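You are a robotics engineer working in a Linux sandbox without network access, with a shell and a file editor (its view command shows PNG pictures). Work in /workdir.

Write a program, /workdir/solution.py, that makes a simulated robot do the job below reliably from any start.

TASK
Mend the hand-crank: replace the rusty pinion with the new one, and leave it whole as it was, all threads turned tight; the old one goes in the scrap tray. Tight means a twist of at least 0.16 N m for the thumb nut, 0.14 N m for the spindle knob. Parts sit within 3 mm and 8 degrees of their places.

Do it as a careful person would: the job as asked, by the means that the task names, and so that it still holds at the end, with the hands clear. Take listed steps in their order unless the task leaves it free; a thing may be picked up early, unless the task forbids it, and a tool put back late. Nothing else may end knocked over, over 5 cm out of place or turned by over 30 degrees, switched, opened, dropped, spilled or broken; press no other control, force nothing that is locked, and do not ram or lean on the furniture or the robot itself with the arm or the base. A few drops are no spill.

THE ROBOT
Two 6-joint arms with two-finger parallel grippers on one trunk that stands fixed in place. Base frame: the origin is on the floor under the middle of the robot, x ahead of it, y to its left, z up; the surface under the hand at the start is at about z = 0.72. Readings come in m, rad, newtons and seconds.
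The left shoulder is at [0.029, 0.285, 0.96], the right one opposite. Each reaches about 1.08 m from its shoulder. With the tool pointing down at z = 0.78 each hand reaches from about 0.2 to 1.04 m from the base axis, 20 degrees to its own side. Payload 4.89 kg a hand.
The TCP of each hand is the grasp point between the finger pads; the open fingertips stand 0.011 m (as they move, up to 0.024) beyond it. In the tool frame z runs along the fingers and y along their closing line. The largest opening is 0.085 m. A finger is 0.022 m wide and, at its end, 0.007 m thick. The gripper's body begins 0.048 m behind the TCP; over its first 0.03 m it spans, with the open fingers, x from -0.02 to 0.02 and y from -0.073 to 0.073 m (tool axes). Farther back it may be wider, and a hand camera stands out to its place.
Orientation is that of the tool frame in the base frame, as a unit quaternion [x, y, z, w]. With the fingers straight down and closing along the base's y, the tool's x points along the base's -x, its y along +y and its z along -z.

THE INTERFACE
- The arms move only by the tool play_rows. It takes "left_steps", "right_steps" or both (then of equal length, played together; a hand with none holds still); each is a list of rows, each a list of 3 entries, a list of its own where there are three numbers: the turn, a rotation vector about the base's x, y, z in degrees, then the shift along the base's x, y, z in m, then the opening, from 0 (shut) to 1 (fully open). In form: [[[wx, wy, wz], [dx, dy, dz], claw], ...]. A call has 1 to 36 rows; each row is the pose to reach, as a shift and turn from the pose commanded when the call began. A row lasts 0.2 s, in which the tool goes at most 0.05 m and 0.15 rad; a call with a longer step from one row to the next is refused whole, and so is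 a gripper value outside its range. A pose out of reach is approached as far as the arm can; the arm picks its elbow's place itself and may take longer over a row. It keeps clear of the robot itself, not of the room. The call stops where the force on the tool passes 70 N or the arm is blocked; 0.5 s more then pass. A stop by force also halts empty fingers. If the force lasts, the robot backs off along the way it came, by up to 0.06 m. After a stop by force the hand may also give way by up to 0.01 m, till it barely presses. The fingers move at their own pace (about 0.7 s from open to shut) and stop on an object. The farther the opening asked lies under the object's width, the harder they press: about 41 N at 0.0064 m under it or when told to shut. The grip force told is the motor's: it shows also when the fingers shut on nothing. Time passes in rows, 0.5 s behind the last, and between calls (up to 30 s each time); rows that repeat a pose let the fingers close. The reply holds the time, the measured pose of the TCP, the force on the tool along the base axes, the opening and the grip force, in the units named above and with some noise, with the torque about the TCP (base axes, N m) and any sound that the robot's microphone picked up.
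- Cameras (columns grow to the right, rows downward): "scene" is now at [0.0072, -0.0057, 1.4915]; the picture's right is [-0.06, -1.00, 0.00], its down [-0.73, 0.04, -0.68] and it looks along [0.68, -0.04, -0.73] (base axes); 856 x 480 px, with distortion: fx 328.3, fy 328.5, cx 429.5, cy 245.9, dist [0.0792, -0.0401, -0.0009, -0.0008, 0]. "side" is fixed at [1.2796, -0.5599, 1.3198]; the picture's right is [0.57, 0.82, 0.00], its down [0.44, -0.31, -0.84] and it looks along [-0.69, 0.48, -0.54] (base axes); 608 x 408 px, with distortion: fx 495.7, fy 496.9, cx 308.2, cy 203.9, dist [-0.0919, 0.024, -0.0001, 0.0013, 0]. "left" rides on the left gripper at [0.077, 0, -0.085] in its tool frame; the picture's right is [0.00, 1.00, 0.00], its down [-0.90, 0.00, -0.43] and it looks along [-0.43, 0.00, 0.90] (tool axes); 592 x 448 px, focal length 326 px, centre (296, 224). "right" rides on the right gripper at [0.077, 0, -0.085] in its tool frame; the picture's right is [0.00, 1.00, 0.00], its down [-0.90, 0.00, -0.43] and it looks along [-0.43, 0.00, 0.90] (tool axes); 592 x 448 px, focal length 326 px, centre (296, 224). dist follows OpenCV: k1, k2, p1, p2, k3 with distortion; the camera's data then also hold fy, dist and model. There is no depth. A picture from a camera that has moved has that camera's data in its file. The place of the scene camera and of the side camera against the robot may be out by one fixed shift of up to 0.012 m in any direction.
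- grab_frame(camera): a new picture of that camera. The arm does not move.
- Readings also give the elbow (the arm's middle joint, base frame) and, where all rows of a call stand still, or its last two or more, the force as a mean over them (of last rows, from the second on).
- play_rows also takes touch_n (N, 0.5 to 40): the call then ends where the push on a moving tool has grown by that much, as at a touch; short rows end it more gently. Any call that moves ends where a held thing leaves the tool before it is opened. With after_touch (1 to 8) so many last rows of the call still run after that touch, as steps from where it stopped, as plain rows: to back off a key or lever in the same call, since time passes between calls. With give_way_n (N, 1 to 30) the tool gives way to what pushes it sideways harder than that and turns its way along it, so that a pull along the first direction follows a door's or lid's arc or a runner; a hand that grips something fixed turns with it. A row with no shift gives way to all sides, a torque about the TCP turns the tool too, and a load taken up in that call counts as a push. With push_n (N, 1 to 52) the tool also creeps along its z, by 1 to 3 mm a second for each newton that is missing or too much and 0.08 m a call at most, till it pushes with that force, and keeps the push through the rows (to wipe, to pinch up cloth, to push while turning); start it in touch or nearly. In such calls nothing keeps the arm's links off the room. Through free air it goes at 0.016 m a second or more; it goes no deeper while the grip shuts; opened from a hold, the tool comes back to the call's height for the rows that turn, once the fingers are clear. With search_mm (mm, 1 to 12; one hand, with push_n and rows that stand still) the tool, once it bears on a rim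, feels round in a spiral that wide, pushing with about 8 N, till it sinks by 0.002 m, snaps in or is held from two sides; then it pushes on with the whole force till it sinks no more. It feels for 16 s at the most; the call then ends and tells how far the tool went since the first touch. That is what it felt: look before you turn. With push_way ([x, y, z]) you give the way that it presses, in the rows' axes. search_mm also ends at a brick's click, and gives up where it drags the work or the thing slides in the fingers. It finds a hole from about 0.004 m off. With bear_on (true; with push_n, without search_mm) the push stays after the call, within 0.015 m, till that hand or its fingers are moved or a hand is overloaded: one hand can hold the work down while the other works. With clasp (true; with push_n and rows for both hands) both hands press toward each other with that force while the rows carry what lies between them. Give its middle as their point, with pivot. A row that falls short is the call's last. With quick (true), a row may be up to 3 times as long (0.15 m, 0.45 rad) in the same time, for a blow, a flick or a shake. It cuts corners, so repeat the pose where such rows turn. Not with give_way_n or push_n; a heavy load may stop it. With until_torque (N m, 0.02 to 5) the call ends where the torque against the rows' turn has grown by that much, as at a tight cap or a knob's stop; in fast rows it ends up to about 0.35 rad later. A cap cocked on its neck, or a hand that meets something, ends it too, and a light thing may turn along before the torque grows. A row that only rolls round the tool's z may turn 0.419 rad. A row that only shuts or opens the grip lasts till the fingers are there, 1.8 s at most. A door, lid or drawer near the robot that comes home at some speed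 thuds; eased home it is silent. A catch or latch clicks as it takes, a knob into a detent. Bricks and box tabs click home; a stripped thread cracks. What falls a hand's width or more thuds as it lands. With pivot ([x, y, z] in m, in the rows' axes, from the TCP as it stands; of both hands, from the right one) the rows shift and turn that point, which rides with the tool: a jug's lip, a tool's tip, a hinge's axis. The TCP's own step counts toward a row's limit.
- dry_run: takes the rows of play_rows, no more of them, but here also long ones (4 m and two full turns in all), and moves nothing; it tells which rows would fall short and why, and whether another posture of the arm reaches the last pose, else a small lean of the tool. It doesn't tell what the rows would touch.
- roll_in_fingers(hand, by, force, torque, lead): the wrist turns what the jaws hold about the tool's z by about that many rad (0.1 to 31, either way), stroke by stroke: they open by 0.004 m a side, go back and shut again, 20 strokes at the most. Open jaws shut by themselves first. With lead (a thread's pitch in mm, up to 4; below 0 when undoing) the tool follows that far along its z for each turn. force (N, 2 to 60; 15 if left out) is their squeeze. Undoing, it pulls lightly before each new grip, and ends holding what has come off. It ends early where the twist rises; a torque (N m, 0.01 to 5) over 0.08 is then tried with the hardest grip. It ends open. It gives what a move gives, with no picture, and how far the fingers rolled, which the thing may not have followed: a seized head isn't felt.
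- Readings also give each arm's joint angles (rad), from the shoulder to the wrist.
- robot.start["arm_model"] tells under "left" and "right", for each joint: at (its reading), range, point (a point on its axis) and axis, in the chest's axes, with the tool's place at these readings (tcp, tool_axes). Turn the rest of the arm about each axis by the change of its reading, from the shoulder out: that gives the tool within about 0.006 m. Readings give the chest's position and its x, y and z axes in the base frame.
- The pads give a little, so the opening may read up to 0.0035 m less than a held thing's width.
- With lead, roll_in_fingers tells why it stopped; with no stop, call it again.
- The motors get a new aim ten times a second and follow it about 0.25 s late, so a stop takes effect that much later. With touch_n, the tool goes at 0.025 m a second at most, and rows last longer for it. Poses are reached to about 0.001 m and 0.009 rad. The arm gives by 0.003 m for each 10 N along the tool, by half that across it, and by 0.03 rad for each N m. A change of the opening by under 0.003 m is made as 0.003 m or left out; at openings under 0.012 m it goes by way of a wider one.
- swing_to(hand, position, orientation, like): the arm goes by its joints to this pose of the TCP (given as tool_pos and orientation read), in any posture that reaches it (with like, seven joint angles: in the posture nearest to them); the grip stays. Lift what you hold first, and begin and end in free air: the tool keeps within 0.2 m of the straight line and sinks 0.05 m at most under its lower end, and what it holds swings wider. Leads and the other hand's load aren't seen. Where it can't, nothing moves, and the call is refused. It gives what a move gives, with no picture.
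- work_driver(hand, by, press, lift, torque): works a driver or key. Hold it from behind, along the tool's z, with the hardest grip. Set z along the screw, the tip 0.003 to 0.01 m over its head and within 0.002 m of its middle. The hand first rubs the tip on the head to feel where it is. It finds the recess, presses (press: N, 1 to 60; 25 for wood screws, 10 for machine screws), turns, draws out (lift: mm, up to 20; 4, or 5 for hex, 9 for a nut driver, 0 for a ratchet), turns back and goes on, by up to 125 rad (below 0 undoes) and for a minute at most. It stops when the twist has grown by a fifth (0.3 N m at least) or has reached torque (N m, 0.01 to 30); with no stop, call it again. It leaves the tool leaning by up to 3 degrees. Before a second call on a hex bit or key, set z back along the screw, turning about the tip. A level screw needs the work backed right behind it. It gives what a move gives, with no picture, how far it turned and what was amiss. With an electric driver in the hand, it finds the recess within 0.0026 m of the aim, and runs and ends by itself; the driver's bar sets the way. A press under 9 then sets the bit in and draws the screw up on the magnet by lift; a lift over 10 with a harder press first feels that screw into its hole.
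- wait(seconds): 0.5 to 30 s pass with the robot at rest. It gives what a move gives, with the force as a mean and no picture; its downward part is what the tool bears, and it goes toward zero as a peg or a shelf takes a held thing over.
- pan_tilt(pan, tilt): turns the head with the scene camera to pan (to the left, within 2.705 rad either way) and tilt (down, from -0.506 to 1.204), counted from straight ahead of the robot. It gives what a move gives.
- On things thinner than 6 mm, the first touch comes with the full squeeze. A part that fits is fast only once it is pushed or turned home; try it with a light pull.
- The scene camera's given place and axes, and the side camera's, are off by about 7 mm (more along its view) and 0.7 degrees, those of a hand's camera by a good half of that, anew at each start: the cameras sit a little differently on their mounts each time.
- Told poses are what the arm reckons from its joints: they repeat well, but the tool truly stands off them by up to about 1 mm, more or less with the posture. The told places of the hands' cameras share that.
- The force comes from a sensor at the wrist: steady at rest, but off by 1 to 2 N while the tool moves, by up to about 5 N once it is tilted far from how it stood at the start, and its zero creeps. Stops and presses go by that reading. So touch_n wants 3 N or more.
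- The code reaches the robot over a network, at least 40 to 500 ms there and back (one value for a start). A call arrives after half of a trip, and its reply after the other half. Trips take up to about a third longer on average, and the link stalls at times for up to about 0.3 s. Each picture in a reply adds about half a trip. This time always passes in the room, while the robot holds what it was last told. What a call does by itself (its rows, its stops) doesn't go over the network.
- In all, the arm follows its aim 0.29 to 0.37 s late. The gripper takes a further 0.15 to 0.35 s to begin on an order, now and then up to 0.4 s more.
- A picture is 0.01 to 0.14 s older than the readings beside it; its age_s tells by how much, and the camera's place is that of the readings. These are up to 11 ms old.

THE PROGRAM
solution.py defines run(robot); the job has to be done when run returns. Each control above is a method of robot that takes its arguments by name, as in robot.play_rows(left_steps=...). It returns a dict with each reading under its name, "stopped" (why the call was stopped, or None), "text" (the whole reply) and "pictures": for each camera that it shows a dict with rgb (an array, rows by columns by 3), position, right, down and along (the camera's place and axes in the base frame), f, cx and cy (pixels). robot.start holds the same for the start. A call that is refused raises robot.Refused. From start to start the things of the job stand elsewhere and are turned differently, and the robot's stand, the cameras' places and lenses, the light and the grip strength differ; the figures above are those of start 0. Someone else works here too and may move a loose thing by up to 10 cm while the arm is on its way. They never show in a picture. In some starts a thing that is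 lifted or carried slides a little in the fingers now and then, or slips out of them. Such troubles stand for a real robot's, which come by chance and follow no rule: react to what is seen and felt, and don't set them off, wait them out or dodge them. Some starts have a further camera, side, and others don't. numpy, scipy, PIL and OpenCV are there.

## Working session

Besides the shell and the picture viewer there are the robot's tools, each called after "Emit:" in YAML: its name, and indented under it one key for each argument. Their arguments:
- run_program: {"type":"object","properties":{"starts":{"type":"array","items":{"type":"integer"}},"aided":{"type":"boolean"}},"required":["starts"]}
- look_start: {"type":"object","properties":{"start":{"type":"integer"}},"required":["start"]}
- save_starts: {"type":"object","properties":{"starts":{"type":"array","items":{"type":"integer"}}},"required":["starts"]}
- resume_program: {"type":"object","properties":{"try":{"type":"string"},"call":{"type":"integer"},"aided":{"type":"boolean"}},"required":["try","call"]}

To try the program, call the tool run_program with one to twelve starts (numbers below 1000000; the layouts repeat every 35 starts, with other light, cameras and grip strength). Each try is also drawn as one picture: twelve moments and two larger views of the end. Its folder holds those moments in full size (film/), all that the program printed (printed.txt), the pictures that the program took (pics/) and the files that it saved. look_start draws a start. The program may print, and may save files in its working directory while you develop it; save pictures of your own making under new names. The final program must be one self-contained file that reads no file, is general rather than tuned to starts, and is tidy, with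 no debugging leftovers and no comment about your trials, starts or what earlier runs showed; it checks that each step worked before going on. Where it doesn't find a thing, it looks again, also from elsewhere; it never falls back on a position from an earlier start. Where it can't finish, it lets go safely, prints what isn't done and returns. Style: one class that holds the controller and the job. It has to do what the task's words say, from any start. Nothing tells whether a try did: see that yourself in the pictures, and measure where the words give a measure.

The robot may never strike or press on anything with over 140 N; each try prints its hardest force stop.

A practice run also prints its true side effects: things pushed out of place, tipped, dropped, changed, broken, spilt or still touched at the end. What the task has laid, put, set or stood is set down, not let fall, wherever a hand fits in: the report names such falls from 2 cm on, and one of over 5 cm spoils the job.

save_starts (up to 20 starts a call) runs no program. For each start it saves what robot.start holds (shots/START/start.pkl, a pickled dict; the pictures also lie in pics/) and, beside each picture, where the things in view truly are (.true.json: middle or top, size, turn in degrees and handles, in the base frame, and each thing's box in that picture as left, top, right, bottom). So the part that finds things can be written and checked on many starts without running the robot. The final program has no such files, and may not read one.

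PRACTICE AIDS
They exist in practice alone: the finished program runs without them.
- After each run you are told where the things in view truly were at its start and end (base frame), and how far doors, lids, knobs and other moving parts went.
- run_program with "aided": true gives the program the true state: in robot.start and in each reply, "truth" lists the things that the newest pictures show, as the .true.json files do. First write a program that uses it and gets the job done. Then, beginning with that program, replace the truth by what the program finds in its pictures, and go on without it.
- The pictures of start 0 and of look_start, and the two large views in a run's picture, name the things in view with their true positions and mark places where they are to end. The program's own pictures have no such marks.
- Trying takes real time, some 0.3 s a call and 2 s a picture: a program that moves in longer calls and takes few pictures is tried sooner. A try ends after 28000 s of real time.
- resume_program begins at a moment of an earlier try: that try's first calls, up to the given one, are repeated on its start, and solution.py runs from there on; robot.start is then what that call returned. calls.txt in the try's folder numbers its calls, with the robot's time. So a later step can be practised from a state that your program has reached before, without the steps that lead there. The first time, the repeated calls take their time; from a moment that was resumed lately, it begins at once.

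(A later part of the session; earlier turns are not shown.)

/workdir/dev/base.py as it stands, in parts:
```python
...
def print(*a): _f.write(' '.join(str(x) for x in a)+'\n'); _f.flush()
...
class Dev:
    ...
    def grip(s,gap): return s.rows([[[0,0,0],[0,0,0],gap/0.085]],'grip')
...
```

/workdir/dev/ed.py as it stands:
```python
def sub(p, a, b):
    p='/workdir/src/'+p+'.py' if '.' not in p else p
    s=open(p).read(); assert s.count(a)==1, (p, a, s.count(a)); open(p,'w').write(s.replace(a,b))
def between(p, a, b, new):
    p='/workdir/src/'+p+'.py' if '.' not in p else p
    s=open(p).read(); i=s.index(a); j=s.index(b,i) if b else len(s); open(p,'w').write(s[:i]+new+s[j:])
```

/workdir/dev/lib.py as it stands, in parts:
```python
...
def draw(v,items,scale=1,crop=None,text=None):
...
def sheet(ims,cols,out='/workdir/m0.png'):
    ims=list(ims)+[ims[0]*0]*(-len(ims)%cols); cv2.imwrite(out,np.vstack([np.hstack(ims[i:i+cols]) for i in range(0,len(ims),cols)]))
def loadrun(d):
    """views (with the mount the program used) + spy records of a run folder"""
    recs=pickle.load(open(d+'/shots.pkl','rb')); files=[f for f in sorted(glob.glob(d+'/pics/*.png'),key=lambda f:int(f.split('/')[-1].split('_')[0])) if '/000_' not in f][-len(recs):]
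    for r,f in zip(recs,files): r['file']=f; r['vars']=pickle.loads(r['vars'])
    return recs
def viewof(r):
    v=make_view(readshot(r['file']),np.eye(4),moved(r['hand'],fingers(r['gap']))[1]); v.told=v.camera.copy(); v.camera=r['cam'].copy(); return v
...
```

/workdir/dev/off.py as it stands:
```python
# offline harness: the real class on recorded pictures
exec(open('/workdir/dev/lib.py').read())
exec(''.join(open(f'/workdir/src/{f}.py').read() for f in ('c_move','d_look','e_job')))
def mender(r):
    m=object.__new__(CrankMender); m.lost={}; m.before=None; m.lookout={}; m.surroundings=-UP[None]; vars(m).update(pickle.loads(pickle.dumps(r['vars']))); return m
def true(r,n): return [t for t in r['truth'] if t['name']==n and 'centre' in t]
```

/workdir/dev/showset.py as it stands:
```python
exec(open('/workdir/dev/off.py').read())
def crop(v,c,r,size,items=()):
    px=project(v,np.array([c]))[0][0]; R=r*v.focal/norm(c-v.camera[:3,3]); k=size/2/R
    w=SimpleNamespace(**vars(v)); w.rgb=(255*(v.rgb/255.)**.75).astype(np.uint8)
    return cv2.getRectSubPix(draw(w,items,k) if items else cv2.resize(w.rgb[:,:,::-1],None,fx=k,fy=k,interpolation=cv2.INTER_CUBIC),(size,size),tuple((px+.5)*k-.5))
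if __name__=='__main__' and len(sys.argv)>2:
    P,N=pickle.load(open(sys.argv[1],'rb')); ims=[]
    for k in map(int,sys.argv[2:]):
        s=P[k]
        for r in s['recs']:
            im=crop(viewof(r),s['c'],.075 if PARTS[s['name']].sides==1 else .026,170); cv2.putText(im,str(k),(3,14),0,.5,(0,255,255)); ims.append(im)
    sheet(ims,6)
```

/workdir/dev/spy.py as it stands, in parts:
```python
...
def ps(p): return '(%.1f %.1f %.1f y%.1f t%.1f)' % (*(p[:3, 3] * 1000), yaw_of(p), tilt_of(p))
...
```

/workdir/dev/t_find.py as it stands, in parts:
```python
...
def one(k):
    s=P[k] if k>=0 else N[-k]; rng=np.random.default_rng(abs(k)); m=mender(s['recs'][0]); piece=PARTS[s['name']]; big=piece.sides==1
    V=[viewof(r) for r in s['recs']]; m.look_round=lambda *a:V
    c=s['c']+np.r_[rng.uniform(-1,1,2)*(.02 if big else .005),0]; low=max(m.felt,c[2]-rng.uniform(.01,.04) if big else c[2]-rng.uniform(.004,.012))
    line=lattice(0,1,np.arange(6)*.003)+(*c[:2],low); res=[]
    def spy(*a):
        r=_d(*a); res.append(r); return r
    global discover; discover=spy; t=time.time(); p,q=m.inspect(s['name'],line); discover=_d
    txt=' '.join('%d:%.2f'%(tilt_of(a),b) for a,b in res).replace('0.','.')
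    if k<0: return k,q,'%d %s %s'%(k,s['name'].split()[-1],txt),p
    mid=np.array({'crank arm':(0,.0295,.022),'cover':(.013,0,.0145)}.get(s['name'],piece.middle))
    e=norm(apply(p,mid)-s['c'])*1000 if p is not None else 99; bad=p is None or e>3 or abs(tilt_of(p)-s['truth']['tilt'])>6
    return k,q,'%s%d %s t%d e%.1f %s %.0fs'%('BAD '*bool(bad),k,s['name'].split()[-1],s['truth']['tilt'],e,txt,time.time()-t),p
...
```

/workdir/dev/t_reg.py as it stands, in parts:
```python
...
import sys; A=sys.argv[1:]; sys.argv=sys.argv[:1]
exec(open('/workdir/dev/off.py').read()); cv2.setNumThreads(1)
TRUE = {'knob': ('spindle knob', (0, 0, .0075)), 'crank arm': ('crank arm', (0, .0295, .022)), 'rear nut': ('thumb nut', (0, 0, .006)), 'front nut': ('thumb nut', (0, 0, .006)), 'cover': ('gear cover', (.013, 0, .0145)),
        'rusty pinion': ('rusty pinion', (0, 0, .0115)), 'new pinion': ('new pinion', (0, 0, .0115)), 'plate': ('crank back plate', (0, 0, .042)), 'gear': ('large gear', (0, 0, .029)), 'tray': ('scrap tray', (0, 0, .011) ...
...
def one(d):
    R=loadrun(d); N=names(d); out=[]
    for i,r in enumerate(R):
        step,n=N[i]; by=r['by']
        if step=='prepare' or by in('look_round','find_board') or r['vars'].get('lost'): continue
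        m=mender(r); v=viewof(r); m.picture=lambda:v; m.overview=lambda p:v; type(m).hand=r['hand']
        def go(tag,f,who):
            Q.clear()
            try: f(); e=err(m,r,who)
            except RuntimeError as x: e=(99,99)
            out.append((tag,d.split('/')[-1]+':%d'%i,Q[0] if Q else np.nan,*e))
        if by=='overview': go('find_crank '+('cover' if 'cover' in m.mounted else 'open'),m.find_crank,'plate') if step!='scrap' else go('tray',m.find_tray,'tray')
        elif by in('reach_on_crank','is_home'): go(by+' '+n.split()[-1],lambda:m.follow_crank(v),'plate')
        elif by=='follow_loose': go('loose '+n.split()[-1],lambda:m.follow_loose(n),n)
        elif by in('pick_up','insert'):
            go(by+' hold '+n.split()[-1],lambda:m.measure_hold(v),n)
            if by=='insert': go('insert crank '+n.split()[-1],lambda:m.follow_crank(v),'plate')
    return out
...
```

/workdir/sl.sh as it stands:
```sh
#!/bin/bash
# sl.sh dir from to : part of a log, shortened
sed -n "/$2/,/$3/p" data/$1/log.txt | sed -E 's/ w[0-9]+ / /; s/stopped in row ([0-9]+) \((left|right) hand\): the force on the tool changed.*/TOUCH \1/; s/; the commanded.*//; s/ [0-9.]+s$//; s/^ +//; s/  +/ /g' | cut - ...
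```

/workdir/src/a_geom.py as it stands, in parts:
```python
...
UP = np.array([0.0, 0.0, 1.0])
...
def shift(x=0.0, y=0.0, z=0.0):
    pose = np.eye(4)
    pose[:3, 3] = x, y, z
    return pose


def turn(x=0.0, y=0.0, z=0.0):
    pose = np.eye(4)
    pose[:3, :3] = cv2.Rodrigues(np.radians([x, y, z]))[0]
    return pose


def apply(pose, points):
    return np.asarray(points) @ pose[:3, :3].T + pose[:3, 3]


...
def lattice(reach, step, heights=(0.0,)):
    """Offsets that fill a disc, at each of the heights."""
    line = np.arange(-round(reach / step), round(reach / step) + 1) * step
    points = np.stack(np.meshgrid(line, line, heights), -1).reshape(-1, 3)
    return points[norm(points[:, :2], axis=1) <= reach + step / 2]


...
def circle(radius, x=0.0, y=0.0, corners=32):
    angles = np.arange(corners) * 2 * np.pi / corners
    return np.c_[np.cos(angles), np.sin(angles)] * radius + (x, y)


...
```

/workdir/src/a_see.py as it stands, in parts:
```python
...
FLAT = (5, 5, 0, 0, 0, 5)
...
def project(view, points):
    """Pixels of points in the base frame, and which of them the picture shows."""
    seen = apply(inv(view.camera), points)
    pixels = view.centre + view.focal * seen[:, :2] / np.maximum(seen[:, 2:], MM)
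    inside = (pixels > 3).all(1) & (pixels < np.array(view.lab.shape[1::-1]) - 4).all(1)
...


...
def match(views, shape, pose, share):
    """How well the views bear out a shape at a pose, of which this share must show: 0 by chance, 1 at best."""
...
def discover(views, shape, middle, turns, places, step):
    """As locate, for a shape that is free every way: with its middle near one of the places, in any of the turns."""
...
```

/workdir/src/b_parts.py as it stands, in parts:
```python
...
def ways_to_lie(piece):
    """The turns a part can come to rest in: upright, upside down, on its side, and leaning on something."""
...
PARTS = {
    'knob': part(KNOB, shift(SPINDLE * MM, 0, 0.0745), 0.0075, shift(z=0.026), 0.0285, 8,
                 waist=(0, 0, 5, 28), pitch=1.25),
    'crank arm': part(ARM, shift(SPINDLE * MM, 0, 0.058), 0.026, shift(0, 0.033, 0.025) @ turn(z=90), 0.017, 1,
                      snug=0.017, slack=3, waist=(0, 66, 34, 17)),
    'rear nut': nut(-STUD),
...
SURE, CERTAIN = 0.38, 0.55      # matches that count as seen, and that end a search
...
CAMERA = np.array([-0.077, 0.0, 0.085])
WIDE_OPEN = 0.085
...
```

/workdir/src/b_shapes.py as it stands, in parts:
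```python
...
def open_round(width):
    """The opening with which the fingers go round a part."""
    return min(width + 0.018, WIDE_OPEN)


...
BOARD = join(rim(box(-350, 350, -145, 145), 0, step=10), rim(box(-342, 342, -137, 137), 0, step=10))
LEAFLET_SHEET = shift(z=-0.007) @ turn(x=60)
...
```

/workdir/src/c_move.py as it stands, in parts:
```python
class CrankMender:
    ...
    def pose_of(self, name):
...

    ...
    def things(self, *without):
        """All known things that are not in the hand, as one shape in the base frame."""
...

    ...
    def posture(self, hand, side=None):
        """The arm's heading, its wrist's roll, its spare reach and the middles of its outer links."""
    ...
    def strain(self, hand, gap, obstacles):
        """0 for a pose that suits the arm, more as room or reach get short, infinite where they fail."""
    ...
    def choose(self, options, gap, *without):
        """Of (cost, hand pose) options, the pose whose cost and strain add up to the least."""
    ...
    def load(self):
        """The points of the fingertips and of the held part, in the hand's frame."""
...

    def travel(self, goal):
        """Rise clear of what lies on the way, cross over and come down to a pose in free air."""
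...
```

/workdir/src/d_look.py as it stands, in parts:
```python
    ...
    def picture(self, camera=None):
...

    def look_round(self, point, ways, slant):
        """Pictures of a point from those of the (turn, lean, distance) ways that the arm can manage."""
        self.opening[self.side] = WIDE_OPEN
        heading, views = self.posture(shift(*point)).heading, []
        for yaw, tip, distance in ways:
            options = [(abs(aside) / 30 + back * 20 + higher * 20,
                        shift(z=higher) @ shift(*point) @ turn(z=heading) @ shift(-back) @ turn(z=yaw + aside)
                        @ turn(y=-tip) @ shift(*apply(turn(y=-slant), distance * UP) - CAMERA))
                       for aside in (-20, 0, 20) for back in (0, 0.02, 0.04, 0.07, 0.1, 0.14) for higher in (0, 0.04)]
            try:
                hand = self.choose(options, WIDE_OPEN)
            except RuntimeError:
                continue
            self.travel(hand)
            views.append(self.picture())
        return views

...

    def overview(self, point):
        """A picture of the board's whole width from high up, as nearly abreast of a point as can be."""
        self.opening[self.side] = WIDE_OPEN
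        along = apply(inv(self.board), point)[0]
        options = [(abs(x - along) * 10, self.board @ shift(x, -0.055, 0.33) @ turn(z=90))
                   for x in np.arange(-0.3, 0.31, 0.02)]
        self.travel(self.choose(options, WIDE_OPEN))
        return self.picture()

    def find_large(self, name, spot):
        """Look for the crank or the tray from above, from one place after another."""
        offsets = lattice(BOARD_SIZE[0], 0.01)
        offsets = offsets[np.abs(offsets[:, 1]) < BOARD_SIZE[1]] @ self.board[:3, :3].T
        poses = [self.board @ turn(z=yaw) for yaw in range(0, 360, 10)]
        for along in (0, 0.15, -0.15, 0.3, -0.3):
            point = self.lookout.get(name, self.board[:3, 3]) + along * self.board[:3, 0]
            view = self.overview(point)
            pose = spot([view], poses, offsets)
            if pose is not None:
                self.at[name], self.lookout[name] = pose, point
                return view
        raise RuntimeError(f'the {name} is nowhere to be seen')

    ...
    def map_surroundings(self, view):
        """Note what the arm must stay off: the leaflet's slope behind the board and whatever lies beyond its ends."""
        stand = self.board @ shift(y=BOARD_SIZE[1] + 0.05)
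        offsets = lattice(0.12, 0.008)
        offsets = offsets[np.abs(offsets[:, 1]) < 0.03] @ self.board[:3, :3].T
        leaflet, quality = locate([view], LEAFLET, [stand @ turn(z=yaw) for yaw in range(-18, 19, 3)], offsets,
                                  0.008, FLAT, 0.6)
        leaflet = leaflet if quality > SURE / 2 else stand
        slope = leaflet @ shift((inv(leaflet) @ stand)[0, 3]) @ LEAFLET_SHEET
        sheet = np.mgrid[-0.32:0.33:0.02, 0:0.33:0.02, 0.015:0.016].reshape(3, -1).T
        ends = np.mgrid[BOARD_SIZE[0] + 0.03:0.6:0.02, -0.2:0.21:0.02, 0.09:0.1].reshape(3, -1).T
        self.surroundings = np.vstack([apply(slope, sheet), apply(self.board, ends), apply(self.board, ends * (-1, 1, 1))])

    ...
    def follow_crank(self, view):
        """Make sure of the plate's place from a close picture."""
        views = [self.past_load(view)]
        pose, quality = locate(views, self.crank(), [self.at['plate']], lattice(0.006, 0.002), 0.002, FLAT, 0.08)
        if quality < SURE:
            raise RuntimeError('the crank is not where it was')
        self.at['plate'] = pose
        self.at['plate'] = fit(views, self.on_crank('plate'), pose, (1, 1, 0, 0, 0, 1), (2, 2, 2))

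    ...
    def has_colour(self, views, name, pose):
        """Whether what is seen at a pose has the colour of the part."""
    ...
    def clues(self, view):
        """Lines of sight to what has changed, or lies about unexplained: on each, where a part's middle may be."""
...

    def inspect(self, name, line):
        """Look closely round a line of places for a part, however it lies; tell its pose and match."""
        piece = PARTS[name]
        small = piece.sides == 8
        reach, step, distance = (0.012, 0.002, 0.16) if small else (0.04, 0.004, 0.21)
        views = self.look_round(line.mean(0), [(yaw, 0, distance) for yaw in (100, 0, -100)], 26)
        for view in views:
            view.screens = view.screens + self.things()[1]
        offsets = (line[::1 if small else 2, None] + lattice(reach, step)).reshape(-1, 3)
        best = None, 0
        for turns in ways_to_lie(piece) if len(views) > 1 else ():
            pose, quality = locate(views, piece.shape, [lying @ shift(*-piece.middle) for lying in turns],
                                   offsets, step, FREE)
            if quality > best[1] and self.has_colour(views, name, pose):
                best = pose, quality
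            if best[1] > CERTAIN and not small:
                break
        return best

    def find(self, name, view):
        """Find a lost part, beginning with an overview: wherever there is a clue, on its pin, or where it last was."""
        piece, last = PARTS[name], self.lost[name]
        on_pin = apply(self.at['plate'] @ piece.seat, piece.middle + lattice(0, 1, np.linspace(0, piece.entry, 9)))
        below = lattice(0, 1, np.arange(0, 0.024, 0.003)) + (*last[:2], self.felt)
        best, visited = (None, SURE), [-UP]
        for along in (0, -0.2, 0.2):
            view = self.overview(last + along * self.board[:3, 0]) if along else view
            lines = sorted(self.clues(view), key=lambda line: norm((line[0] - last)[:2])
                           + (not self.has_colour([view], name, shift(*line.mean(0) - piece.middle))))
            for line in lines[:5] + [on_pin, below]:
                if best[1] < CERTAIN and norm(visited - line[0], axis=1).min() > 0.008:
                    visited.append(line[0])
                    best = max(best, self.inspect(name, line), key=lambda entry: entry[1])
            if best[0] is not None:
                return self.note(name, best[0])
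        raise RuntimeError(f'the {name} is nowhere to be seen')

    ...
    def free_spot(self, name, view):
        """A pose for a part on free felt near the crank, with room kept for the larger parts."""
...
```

View /workdir/m0.png

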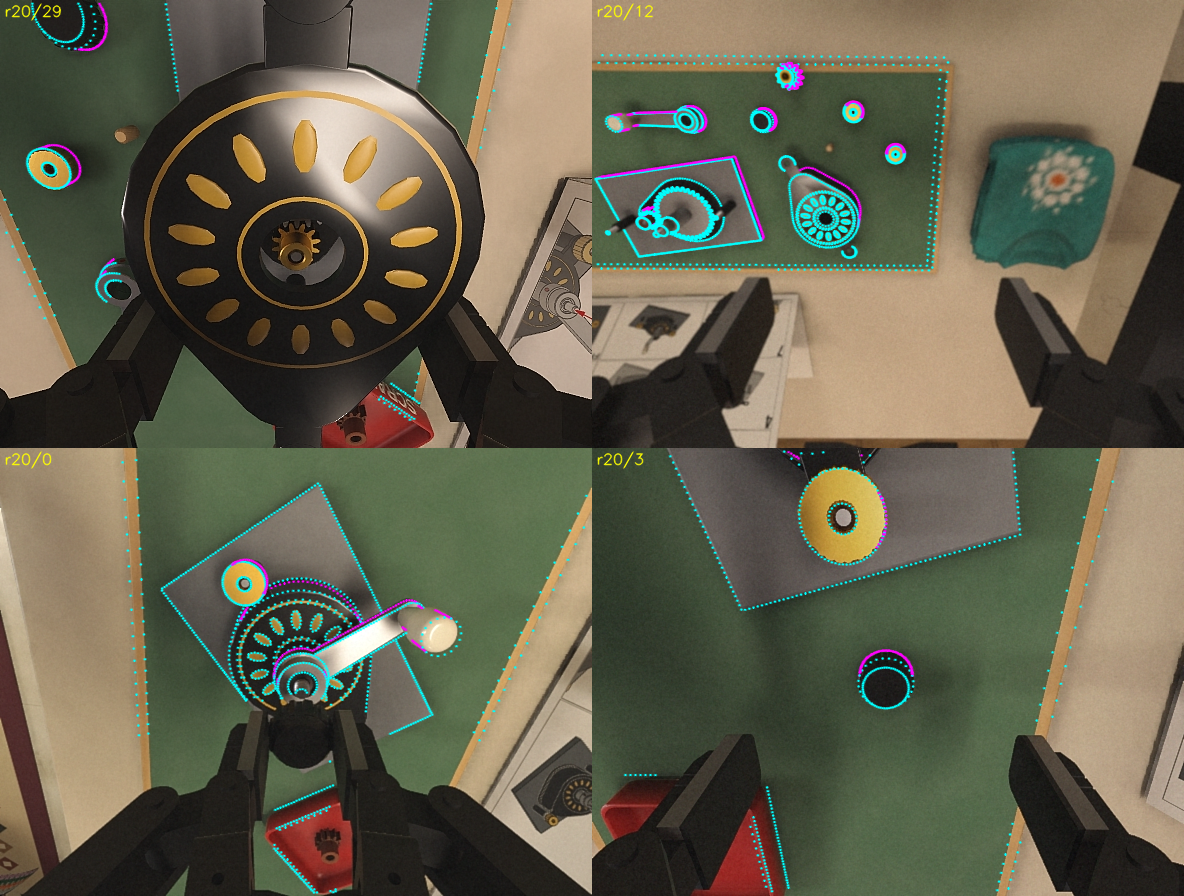

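```bash
cd /workdir && python3 - <<'EOF'
exec(open('dev/ed.py').read())
sub('d_look',"0.002, FLAT, 0.08)","0.002, FLAT, 0.015)")
EOF
./sl.sh r21/23 "STEP take_off crank arm" "zzz" 150 | head -24; cat > /tmp/a.py <<'EOF'
exec(open('/workdir/dev/off.py').read())
ims=[]
R=loadrun('data/r21/23'); print([(i,r['by']) for i,r in enumerate(R)][14:24])
r=R[-1]; m=mender(r); type(m).hand=r['hand']; v=viewof(r); ims.append(draw(v,[(m.things(),np.eye(4))]))
try: print(ps(m.free_spot('crank arm',v)))
except Exception as e:
    import traceback; traceback.print_exc()
R=loadrun('data/r21/4'); print([(i,r['by']) for i,r in enumerate(R)][:24])
for i in [i for i,r in enumerate(R) if r['by']=='overview'][1:4]:
    r=R[i]; m=mender(R[i+2]); v=viewof(r); im=draw(v,[(m.things(),np.eye(4))],text=str(i))
    for n,l in enumerate(m.clues(v)): c=tuple(project(v,l[:1])[0][0].astype(int)); cv2.circle(im,c,14,(255,255,0),1); cv2.putText(im,str(n),(c[0]+14,c[1]),0,.6,(255,255,0),2)
    ims.append(im)
sheet(ims,2)
EOF
python3 /tmp/a.py
```

```text
STEP take_off crank arm
t386 travel<overview (660.4 -116.3 1023.8 y68.7 t0.3) F[0.0, -1.0, -0.5] g85.1/0 
t387 travel<overview (651.8 -110.2 1057.1 y92.1 t0.3) F[1.3, 0.0, -1.1] g85.1/0 
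PIC 20 overview new pinion[ 0.8 -0.3 -0.4] dy3 tilt26; crank arm[ 0.4 2. -2.3] dy0 tilt6
locate spot (805.4 24.6 727.3 y4.8 t0.0) q=0.74 d 
TROUBLE the hand has no room or reach there
t392 rise<let_go (651.6 -110.3 1067.9 y91.9 t0.3) F[0.3, -0.5, -0.4] g85.1/0 
t393 set_gap<release (651.6 -110.3 1067.9 y91.9 t0.3) F[0.3, -0.3, -0.4] g85.1/0 
t395 release<let_go (651.9 -110.2 1112.3 y91.9 t0.3) F[0.7, -1.1, -0.1] g85.1/0 
t396 set_gap<release (652.0 -110.3 1112.5 y91.9 t0.3) F[1.0, -1.0, -0.2] g85.1/0 
t397 travel<overview (651.9 -110.4 1058.3 y91.9 t0.3) F[0.2, 0.0, -0.2] g85.1/0 
PIC 21 overview new pinion[ 0.8 -0.3 -0.4] dy3 tilt26; crank arm[ 0. 2.1 -2.3] dy0 tilt6
locate spot (805.4 24.6 727.3 y4.8 t0.0) q=0.75 d 
TROUBLE the hand has no room or reach there
t402 rise<let_go (652.1 -110.3 1067.9 y91.9 t0.3) F[0.0, -1.2, -0.2] g85.1/0 
t403 set_gap<release (652.1 -110.3 1067.8 y91.9 t0.3) F[0.0, -1.1, 0.1] g85.1/0 
t405 release<let_go (651.8 -110.0 1112.9 y91.9 t0.3) F[0.3, -0.1, -0.4] g85.1/0 
t406 set_gap<release (651.8 -110.1 1112.9 y91.9 t0.3) F[0.6, -0.3, -0.5] g85.1/0 
t407 travel<overview (652.8 -110.2 1057.1 y91.9 t0.3) F[0.9, -0.7, 0.6] g85.1/0 
PIC 22 overview new pinion[ 0.8 -0.3 -0.4] dy3 tilt26; crank arm[ 0.1 2. -2.3] dy0 tilt6
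locate spot (805.3 24.9 727.3 y4.8 t0.0) q=0.74 d 
TROUBLE the hand has no room or reach there
t412 rise<let_go (652.7 -110.0 1066.6 y91.9 t0.3) F[0.7, 0.0, -0.5] g85.1/0 
t413 set_gap<release (652.6 -110.0 1066.8 y91.9 t0.3) F[0.7, 0.3, -0.3] g85.1/0 
[(14, 'look_round'), (15, 'overview'), (16, 'draw_near'), (17, 'overview'), (18, 'reach_on_crank'), (19, 'follow_loose'), (20, 'overview'), (21, 'overview'), (22, 'overview'), (23, 'overview')]
(761.6 -86.6 727.3 y-118.0 t0.0)
[(0, 'find_board'), (1, 'overview'), (2, 'look_round'), (3, 'look_round'), (4, 'look_round'), (5, 'look_round'), (6, 'look_round'), (7, 'look_round'), (8, 'look_round'), (9, 'overview'), (10, 'overview'), (11, 'look_round'), (12, 'look_round'), (13, 'look_round'), (14, 'look_round'), (15, 'look_round'), (16, 'look_round'), (17, 'look_round'), (18, 'look_round'), (19, 'look_round'), (20, 'overview'), (21, 'look_round'), (22, 'look_round'), (23, 'look_round')]
```

View /workdir/m0.png

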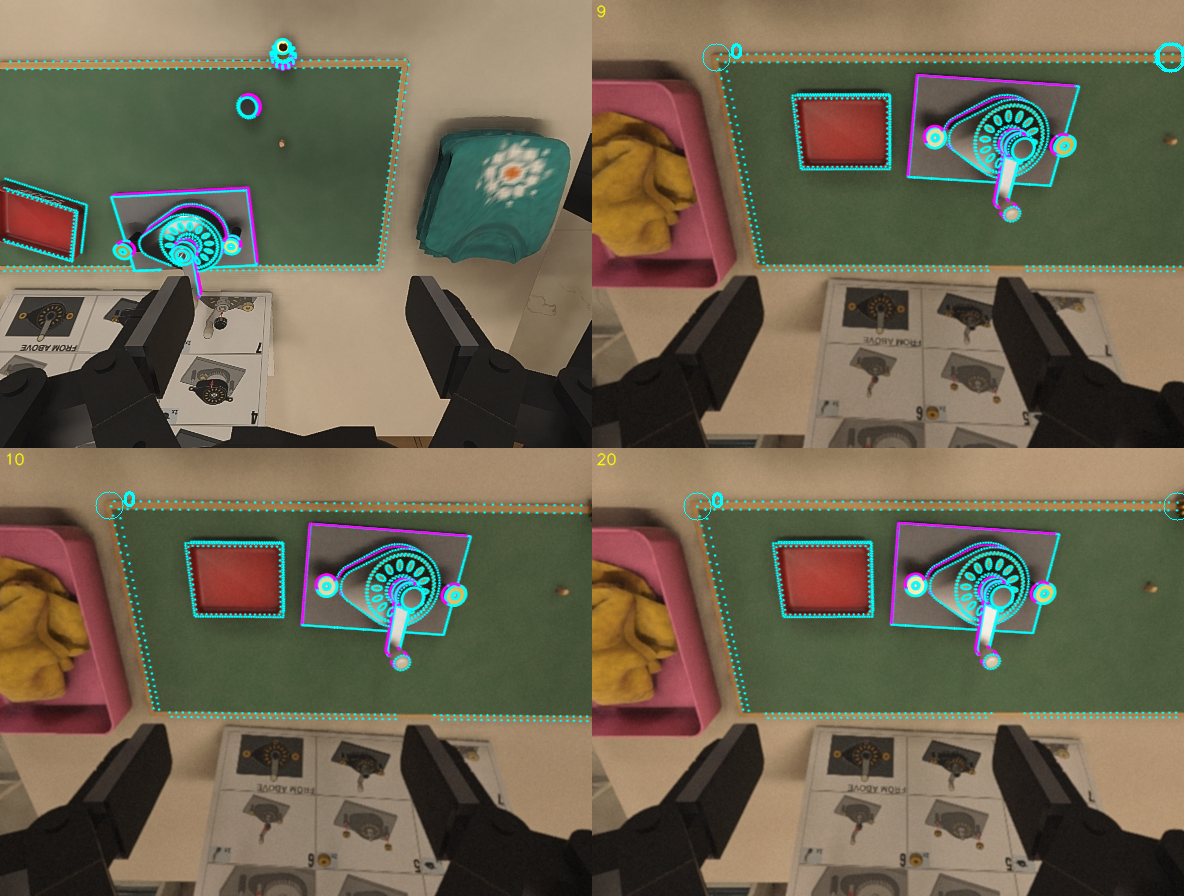

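```bash
cd /workdir && cat > /tmp/a.py <<'EOF'
exec(open('/workdir/dev/off.py').read())
R=loadrun('data/r21/23'); r=R[20]; m=mender(r); type(m).hand=r['hand']; v=viewof(r)
for n in m.mounted:
    if n=='gear': continue
    p=PARTS[n]; ob=KDTree(np.vstack([m.things(n)[0][len(BOARD[0]):, 0], m.surroundings, -UP]))
    print(n,[(round(m.strain(h,open_round(p.width),ob),2),round(m.posture(h).spare,3),round(m.posture(h).roll)) for h in (m.pose_of(n)@p.grip,m.pose_of(n)@p.grip@turn(z=180))])
try: print(ps(m.free_spot('crank arm',v)))
except Exception as e:
    import traceback; traceback.print_exc()
print(ps(m.board),m.side)
R=loadrun('data/r21/4'); print(true(R[9],'new pinion')); m=mender(R[11]); print(ps(m.board),m.side,[l[0].round(3) for l in m.clues(viewof(R[9]))])
print([(i,ps(r['hand'])) for i,r in enumerate(R) if r['by']=='overview'][:8])
EOF
python3 /tmp/a.py; grep -E "locate inspect|TROUBLE" data/r21/4/log.txt | head -24 | cut -c1-90
```

```text
crank arm [(inf, np.float64(0.107), 112), (inf, np.float64(0.107), -68)]
rear nut [(np.float64(0.5), np.float64(0.139), 26), (np.float64(0.71), np.float64(0.139), -154)]
front nut [(np.float64(1.38), np.float64(0.019), 22), (np.float64(1.6), np.float64(0.019), -158)]
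cover [(inf, np.float64(0.073), 23), (inf, np.float64(0.073), -157)]
rusty pinion [(inf, np.float64(0.052), 60), (inf, np.float64(0.052), -120)]
(761.6 -86.6 727.3 y-118.0 t0.0)
(870.3 -47.7 727.3 y2.0 t0.0) left
[{'name': 'new pinion', 'centre': [0.769, 0.217, 0.738], 'size': [0.027, 0.027, 0.023], 'yaw': -30.0, 'tilt': 0, 'foot_top_z': [0.727, 0.75]}]
(886.8 -3.7 727.8 y-96.1 t0.0) right [array([ 0.71 , -0.338,  0.726]), array([0.764, 0.178, 0.726]), array([0.765, 0.178, 0.726]), array([0.763, 0.177, 0.726]), array([0.765, 0.177, 0.726]), array([0.763, 0.176, 0.726]), array([0.764, 0.176, 0.726]), array([0.763, 0.175, 0.726]), array([0.764, 0.175, 0.726]), array([0.763, 0.173, 0.726]), array([0.764, 0.174, 0.726])]
[(1, '(816.8 -153.4 1056.9 y-6.7 t0.1)'), (9, '(816.2 -154.8 1057.1 y-6.3 t0.2)'), (10, '(817.4 -137.1 1058.5 y-5.8 t0.2)'), (20, '(817.1 -136.7 1057.2 y-6.2 t0.4)'), (27, '(806.0 -235.7 1056.9 y-6.5 t0.4)'), (32, '(817.4 -153.8 1057.6 y-6.2 t0.2)'), (33, '(817.4 -155.0 1058.0 y-6.7 t0.2)'), (34, '(810.5 -197.3 1058.5 y-6.2 t0.2)')]
    locate inspect PINION (762.1 170.4 714.6 y15.6 t1.8) q=0.07 d  0.3s
    locate inspect PINION (764.5 160.6 735.2 y175.4 t107.2) q=0.22 d  2.3s
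    locate inspect PINION (753.0 186.9 718.0 y1.9 t49.6) q=0.08 d  1.9s
    locate inspect PINION (813.6 -51.7 767.2 y4.0 t1.7) q=0.15 d  0.3s
    locate inspect PINION (811.8 -52.7 778.8 y-127.7 t110.6) q=0.14 d  3.0s
    locate inspect PINION (822.6 -49.4 761.0 y11.9 t46.0) q=0.15 d  2.2s
    locate inspect PINION (825.0 -19.1 731.3 y10.0 t0.0) q=0.00 d  0.3s
    locate inspect PINION (827.5 -53.9 748.8 y65.9 t90.0) q=0.00 d  2.7s
    locate inspect PINION (824.5 -20.7 734.7 y15.9 t15.0) q=0.00 d  2.1s
    locate inspect PINION (774.1 215.5 714.3 y1.8 t1.9) q=0.10 d  0.3s
    locate inspect PINION (770.3 190.0 733.2 y169.5 t84.8) q=0.16 d  2.2s
    locate inspect PINION (758.1 188.3 726.7 y10.0 t52.3) q=0.15 d  1.7s
    locate inspect PINION (719.5 -344.9 718.1 y23.1 t2.0) q=0.06 d  0.3s
    locate inspect PINION (715.2 -325.1 727.0 y165.1 t86.2) q=0.31 d  2.1s
    locate inspect PINION (704.5 -321.4 730.7 y7.3 t49.8) q=0.10 d  1.6s
    locate inspect PINION (756.8 102.8 717.6 y8.9 t2.8) q=0.05 d  0.3s
    locate inspect PINION (758.5 95.9 735.7 y174.6 t100.8) q=0.23 d  2.2s
    locate inspect PINION (745.9 105.5 717.7 y22.9 t46.4) q=0.05 d  1.7s
TROUBLE the new pinion is nowhere to be seen
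    locate inspect PINION (763.2 189.2 714.2 y5.9 t3.3) q=0.06 d  0.3s
    locate inspect PINION (764.6 162.6 735.2 y176.5 t107.6) q=0.22 d  2.3s
    locate inspect PINION (753.0 187.0 718.1 y18.9 t51.8) q=0.09 d  1.8s
    locate inspect PINION (813.8 -52.5 767.1 y5.7 t1.3) q=0.15 d  0.3s
    locate inspect PINION (811.6 -52.7 779.0 y-126.8 t110.6) q=0.13 d  3.2s
```

```bash
cd /workdir && ls runs | tail -30 | tr '\n' ' '; ls runs/021_start23 runs/020_start12; cat runs/021_start23/printed.txt | cut -c1-600; cat runs/020_start12/printed.txt | cut -c1-900; for d in r20/2 r20/12 r21/23; do grep -E "draw_near" data/$d/log.txt | cut -c1-110| sed -n '1p;$p'; done
```

```text
018_start17 018_start2 018_start23 018_start4 018_start5 019_start2 020_start0 020_start1 020_start11 020_start12 020_start15 020_start17 020_start2 020_start29 020_start3 020_start4 020_start5 020_start6 021_start10 021_start13 021_start14 021_start16 021_start19 021_start2 021_start23 021_start4 021_start5 021_start7 021_start8 021_start9 runs/020_start12:
calls.txt
film
film.png
log.txt
pics
printed.txt
shots.pkl
solution.py

runs/021_start23:
calls.txt
film
film.png
log.txt
pics
printed.txt
shots.pkl
solution.py
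cpu 37 wall 23:58:18+816 ['t388 take_off: the hand has no room or reach there', 't398 take_off: the hand has no room or reach there', 't408 take_off: the hand has no room or reach there', 't418 take_off: the hand has no room or reach there', 't428 take_off: the hand has no room or reach there', 't438 take_off: the hand has no room or reach there', 't449 take_off: the hand has no room or reach there', 't459 take_off: the hand has no room or reach there', 't469 take_off: the hand has no room or reach there', 't479 take_off: the hand has no room or reach there']
Stopped because the plate is nowhere to be seen. Not done: scrap the rusty pinion, put on the new pinion, put on the cover, put on the front nut, put on the rear nut, put on the crank arm, put on the knob.
cpu 57 wall 22:45:58+2068 ['t984 scrap: the plate is nowhere to be seen', 't1016 scrap: the plate is nowhere to be seen', 't1049 scrap: the plate is nowhere to be seen', 't1080 scrap: the plate is nowhere to be seen', 't1112 scrap: the plate is nowhere to be seen', 't1144 scrap: the plate is nowhere to be seen']
  t127 w140 travel<draw_near (811.6 28.6 873.7 y-0.3 t0.6) F[0.5, -0.4, 0.3] g85.0/0 
  t154 w192 release<draw_near (791.3 41.3 872.1 y-0.5 t0.4) F[0.3, 0.2, -0.1] g40.2/0 
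  t120 w133 travel<draw_near (834.1 64.8 871.2 y-36.0 t0.3) F[0.0, -0.3, 0.1] g85.1/0 
  t144 w181 release<draw_near (814.0 72.2 871.6 y-35.6 t0.5) F[0.3, -0.3, -0.4] g39.9/0 
  t115 w138 travel<draw_near (805.2 16.6 872.5 y-39.6 t0.7) F[0.7, -0.1, 1.0] g85.1/0 
  t137 w177 release<draw_near (788.8 25.9 872.7 y-40.1 t0.1) F[1.2, 0.1, 0.0] g40.0/0 
```

```bash
cd /workdir && cat > /tmp/a.py <<'EOF'
exec(open('/workdir/dev/off.py').read())
R=loadrun('data/r21/23'); r=R[20]; m=mender(r); type(m).hand=r['hand']; v=viewof(r)
print([true(x,'crank leaflet') for x in R[:3]][1])
S=KDTree(m.surroundings)
for n in ('crank arm','cover','rusty pinion','front nut'):
    p=PARTS[n]; h=m.pose_of(n)@p.grip; L=m.posture(h).links; d,i=S.query(L); print(n,ps(h),d.round(3),L[d.argmin()].round(3),m.surroundings[i[d.argmin()]].round(3))
EOF
python3 /tmp/a.py; grep LEAFLET data/r21/23/log.txt; grep -E "STEP|TROUBLE" data/r18/23/log.txt; ls runs/021_start23/film
```

```text
[{'name': 'crank leaflet', 'centre': [0.894, 0.236, 0.853], 'size': [0.42, 0.193, 0.265], 'yaw': 1.0, 'tilt': 0, 'foot_top_z': [0.72, 0.985]}]
crank arm (789.3 56.5 810.3 y95.0 t0.0) [0.224 0.198 0.143 0.072 0.065 0.043] [0.598 0.255 1.034] [0.603 0.287 1.005]
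cover (816.5 25.7 766.3 y5.0 t0.0) [0.229 0.201 0.146 0.075 0.068 0.045] [0.623 0.232 0.999] [0.623 0.267 0.97 ]
rusty pinion (840.0 27.7 780.3 y42.5 t0.0) [0.234 0.207 0.152 0.081 0.074 0.05 ] [0.641 0.233 1.01 ] [0.643 0.277 0.988]
front nut (875.8 30.9 798.1 y5.0 t0.0) [0.24  0.215 0.159 0.088 0.08  0.056] [0.667 0.235 1.024] [0.663 0.287 1.005]
    locate map_surroundings LEAFLET (885.6 144.4 727.0 y-0.0 t0.0) q=0.51 d  0.1s
    locate map_surroundings LEAFLET (895.4 141.1 727.3 y0.3 t0.0) q=0.50 d  0.1s
STEP prepare
STEP draw_near
00_0s.png
01_15s.png
02_34s.png
03_47s.png
04_72s.png
05_90s.png
06_115s.png
07_139s.png
08_231s.png
09_358s.png
10_418s.png
11_487s.png
```

```bash
cd /workdir && cat > /tmp/a.py <<'EOF'
exec(open('/workdir/dev/off.py').read())
o=[]
for s in range(35):
    T=truth.load(s); b=T.get('green felt board'); l=T.get('crank leaflet')
    if b and l: B=shift(*b['centre'])@turn(z=b['yaw']); o.append('%d:%d,%d'%(s,*(apply(inv(B),l['centre'])[:2]*1000)))
print(*o)
_l=locate
def locate(*a):
    global Q; Q=_l(*a); return Q
for d in sorted(glob.glob('data/r2[01]/*')):
    R=loadrun(d); l=[t for x in R[:12] for t in true(x,'crank leaflet')]
    k=[k for k,r in enumerate(R) if r['by']=='overview' and R[k-1]['by']=='look_round'][0]
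    m=mender(R[k+1]); m.map_surroundings(viewof(R[k]))
    print(d[5:],'%.2f'%Q[1],(apply(inv(Q[0]),l[0]['centre'])[:2]*1000).round() if l else None,(apply(inv(m.board),l[0]['centre'])[0]*1000).round() if l else None,end=' | ')
EOF
python3 /tmp/a.py
```

```text
0:11,279 1:-24,286 2:63,292 3:-50,290 5:-61,297 6:7,275 7:-13,286 8:103,298 9:61,287 17:-6,283 20:-7,284 21:-56,271 24:-33,269 25:-6,297 27:-10,300 28:18,282 29:45,285 30:30,281 34:-70,296
r20/0 0.56 [-1. 99.] 11.0 | r20/1 0.07 [-10.  98.] -51.0 | r20/11 0.53 [-1. 98.] 81.0 | r20/12 0.43 [-0. 95.] 68.0 | r20/15 0.57 [-1. 98.] 45.0 | r20/17 0.20 [-7. 91.] -7.0 | r20/2 0.50 [-2. 93.] 91.0 | r20/29 0.48 [ 2. 96.] 41.0 | r20/3 0.13 [-8. 95.] -60.0 | r20/4 0.50 [ 2. 99.] 46.0 | r20/5 0.07 [12. 99.] -60.0 | r20/6 0.37 [144.  92.] 6.0 | r21/10 0.25 [ 3. 93.] -54.0 | r21/13 0.14 [ 2. 99.] 16.0 | r21/14 0.23 [-2. 98.] -38.0 | r21/16 0.18 [-25.  91.] -44.0 | r21/19 0.33 [ 3. 76.] 59.0 | r21/2 0.51 [-1. 98.] 70.0 | r21/23 0.49 [-1. 95.] 34.0 | r21/4 0.51 [ 0. 98.] 44.0 | r21/5 0.07 [11. 95.] -61.0 | r21/7 0.43 [ 1. 92.] -7.0 | r21/8 0.47 [ 2. 96.] 104.0 | r21/9 0.37 [ 2. 91.] 52.0 | 
```

```bash
cd /workdir && python3 - <<'EOF'
exec(open('dev/ed.py').read())
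between('d_look',"    def overview(self, point):","    def find_large",'''    def overview(self, point):
        """A picture of the board's whole width at a point, from as nearly straight above as the arm reaches."""
        self.opening[self.side] = WIDE_OPEN
        below = self.board @ shift(np.clip(apply(inv(self.board), point)[0], -0.25, 0.25), -0.055)
        options = [(abs(tip) / 10, below @ turn(y=tip) @ shift(z=0.33) @ turn(z=90)) for tip in range(-44, 45, 2)]
        self.travel(self.choose(options, WIDE_OPEN))
        return self.picture()

''')
between('d_look',"            options = [(abs(aside) / 30 + back * 20","            try:",'''            options = [(abs(aside) / 30 + back * 20 + over / 10 + higher * 20,
                        shift(z=higher) @ shift(*point) @ turn(z=heading) @ shift(-back) @ turn(y=-over)
                        @ turn(z=yaw + aside) @ turn(y=-tip) @ shift(*apply(turn(y=-slant), distance * UP) - CAMERA))
                       for back, over in ((0, 0), (0.02, 0), (0.04, 0), (0.04, 6), (0.04, 12), (0.04, 20), (0.05, 30))
                       for aside in (-20, 0, 20) for higher in (0, 0.04)]
''')
between('d_look',"        leaflet = leaflet if quality > SURE / 2","        ends = np.mgrid",'''        middle, half = (0, 0.22) if quality > 0.42 else ((inv(leaflet) @ stand)[0, 3], 0.32)
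        slope = leaflet @ shift(middle) @ LEAFLET_SHEET
        sheet = np.mgrid[-half:half + 0.01:0.02, 0:0.33:0.02, 0.015:0.016].reshape(3, -1).T
''')
between('d_look',"    def inspect(self, name, line):","    def find(self",'''    def inspect(self, name, line):
        """Look closely round a line of places for a part, however it lies; tell its pose and match."""
        piece = PARTS[name]
        small = piece.sides == 8
        reach, step, distance = (0.012, 0.002, 0.16) if small else (0.045, 0.005, 0.21)
        views = self.look_round(line.mean(0), [(yaw, 0, distance) for yaw in (100, 0, -100)], 26)
        for view in views:
            view.screens = view.screens + self.things()[1]
        places = (line[::1 if small else 2, None] + lattice(reach, step)).reshape(-1, 3)
        best = None, 0
        for turns in ways_to_lie(piece) if len(views) > 1 else ():
            pose, quality = discover(views, piece.shape, piece.middle, turns, places, step)
            if quality > best[1] and self.has_colour(views, name, pose):
                best = pose, quality
        return best

''')
sub('dev/t_find.py',"np.arange(6)*.003","np.arange(20 if big else 6)*.003")
EOF
time python3 dev/t_find.py data/set21.pkl "[k for k,s in enumerate(P) if PARTS[s['name']].sides==1]"
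```

```text
1 cover t0 e0.3 0:.85 172:.60 107:.33 0:.85 35s | 4 arm t25 e1.1 10:.32 173:.32 84:.31 25:.63 24s
5 arm t0 e1.1 0:.76 173:.56 121:.26 1:.77 24s | 10 arm t86 e1.1 4:.25 169:.27 86:.67 16:.27 23s
11 arm t86 e0.7 6:.17 176:.21 86:.63 60:.24 24s | 12 arm t0 e0.6 0:.78 170:.49 115:.24 0:.78 24s
13 cover t7 e0.4 6:.85 175:.54 110:.32 6:.85 36s | 19 arm t33 e1.4 12:.34 164:.30 110:.22 33:.65 24s
20 cover t6 e1.2 5:.85 174:.53 115:.40 5:.85 35s | 29 arm t86 e0.4 3:.24 172:.24 86:.64 21:.24 24s
30 arm t0 e1.3 0:.81 174:.48 125:.29 0:.81 22s | 31 cover t164 e1.8 11:.15 165:.61 111:.26 46:.11 32s
35 arm t38 e1.0 6:.37 168:.41 85:.29 38:.71 22s | 36 arm t0 e0.5 0:.81 174:.63 88:.36 1:.80 24s
BAD 37 cover t37 e6.4 5:.24 171:.43 110:.38 37:.72 36s | 43 arm t27 e1.0 15:.40 178:.32 88:.21 25:.60 22s
44 arm t0 e0.5 0:.76 174:.61 132:.32 0:.76 22s | 45 cover t30 e1.1 10:.36 174:.51 103:.44 29:.82 32s
51 arm t36 e1.6 13:.33 173:.29 84:.19 36:.65 22s | 52 cover t0 e0.6 0:.80 178:.63 116:.46 0:.80 31s
BAD 61 arm t45 e47.3 8:.40 167:.33 94:.33 27:.42 21s | 66 arm t86 e0.6 7:.22 174:.25 86:.68 14:.25 22s
67 arm t0 e0.6 0:.80 173:.61 120:.24 0:.80 23s | 71 arm t174 e0.7 6:.33 173:.67 89:.24 14:.42 22s
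72 cover t18 e0.6 13:.59 175:.54 116:.45 18:.82 33s | 
real	5m38.978s
user	10m34.676s
sys	0m1.645s
```

```bash
cd /workdir && time python3 dev/t_find.py data/set21.pkl "[37,61,31,4]" show; (python3 dev/t_find.py data/set21.pkl "[k for k,s in enumerate(P) if PARTS[s['name']].sides==8]" > /tmp/small.txt; python3 dev/t_find.py data/set21.pkl "[-k for k in range(1,len(N),2)]" > /tmp/neg.txt) > /dev/null 2>&1 &
```

```text
BAD 37 cover t37 e6.4 5:.24 171:.43 110:.38 37:.72 34s | BAD 61 arm t45 e47.3 8:.40 167:.33 94:.33 27:.42 23s
31 cover t164 e1.8 11:.15 165:.61 111:.26 46:.11 36s | 4 arm t25 e1.1 10:.32 173:.32 84:.31 25:.63 24s
real	1m0.115s
user	1m52.431s
sys	0m1.638s
```

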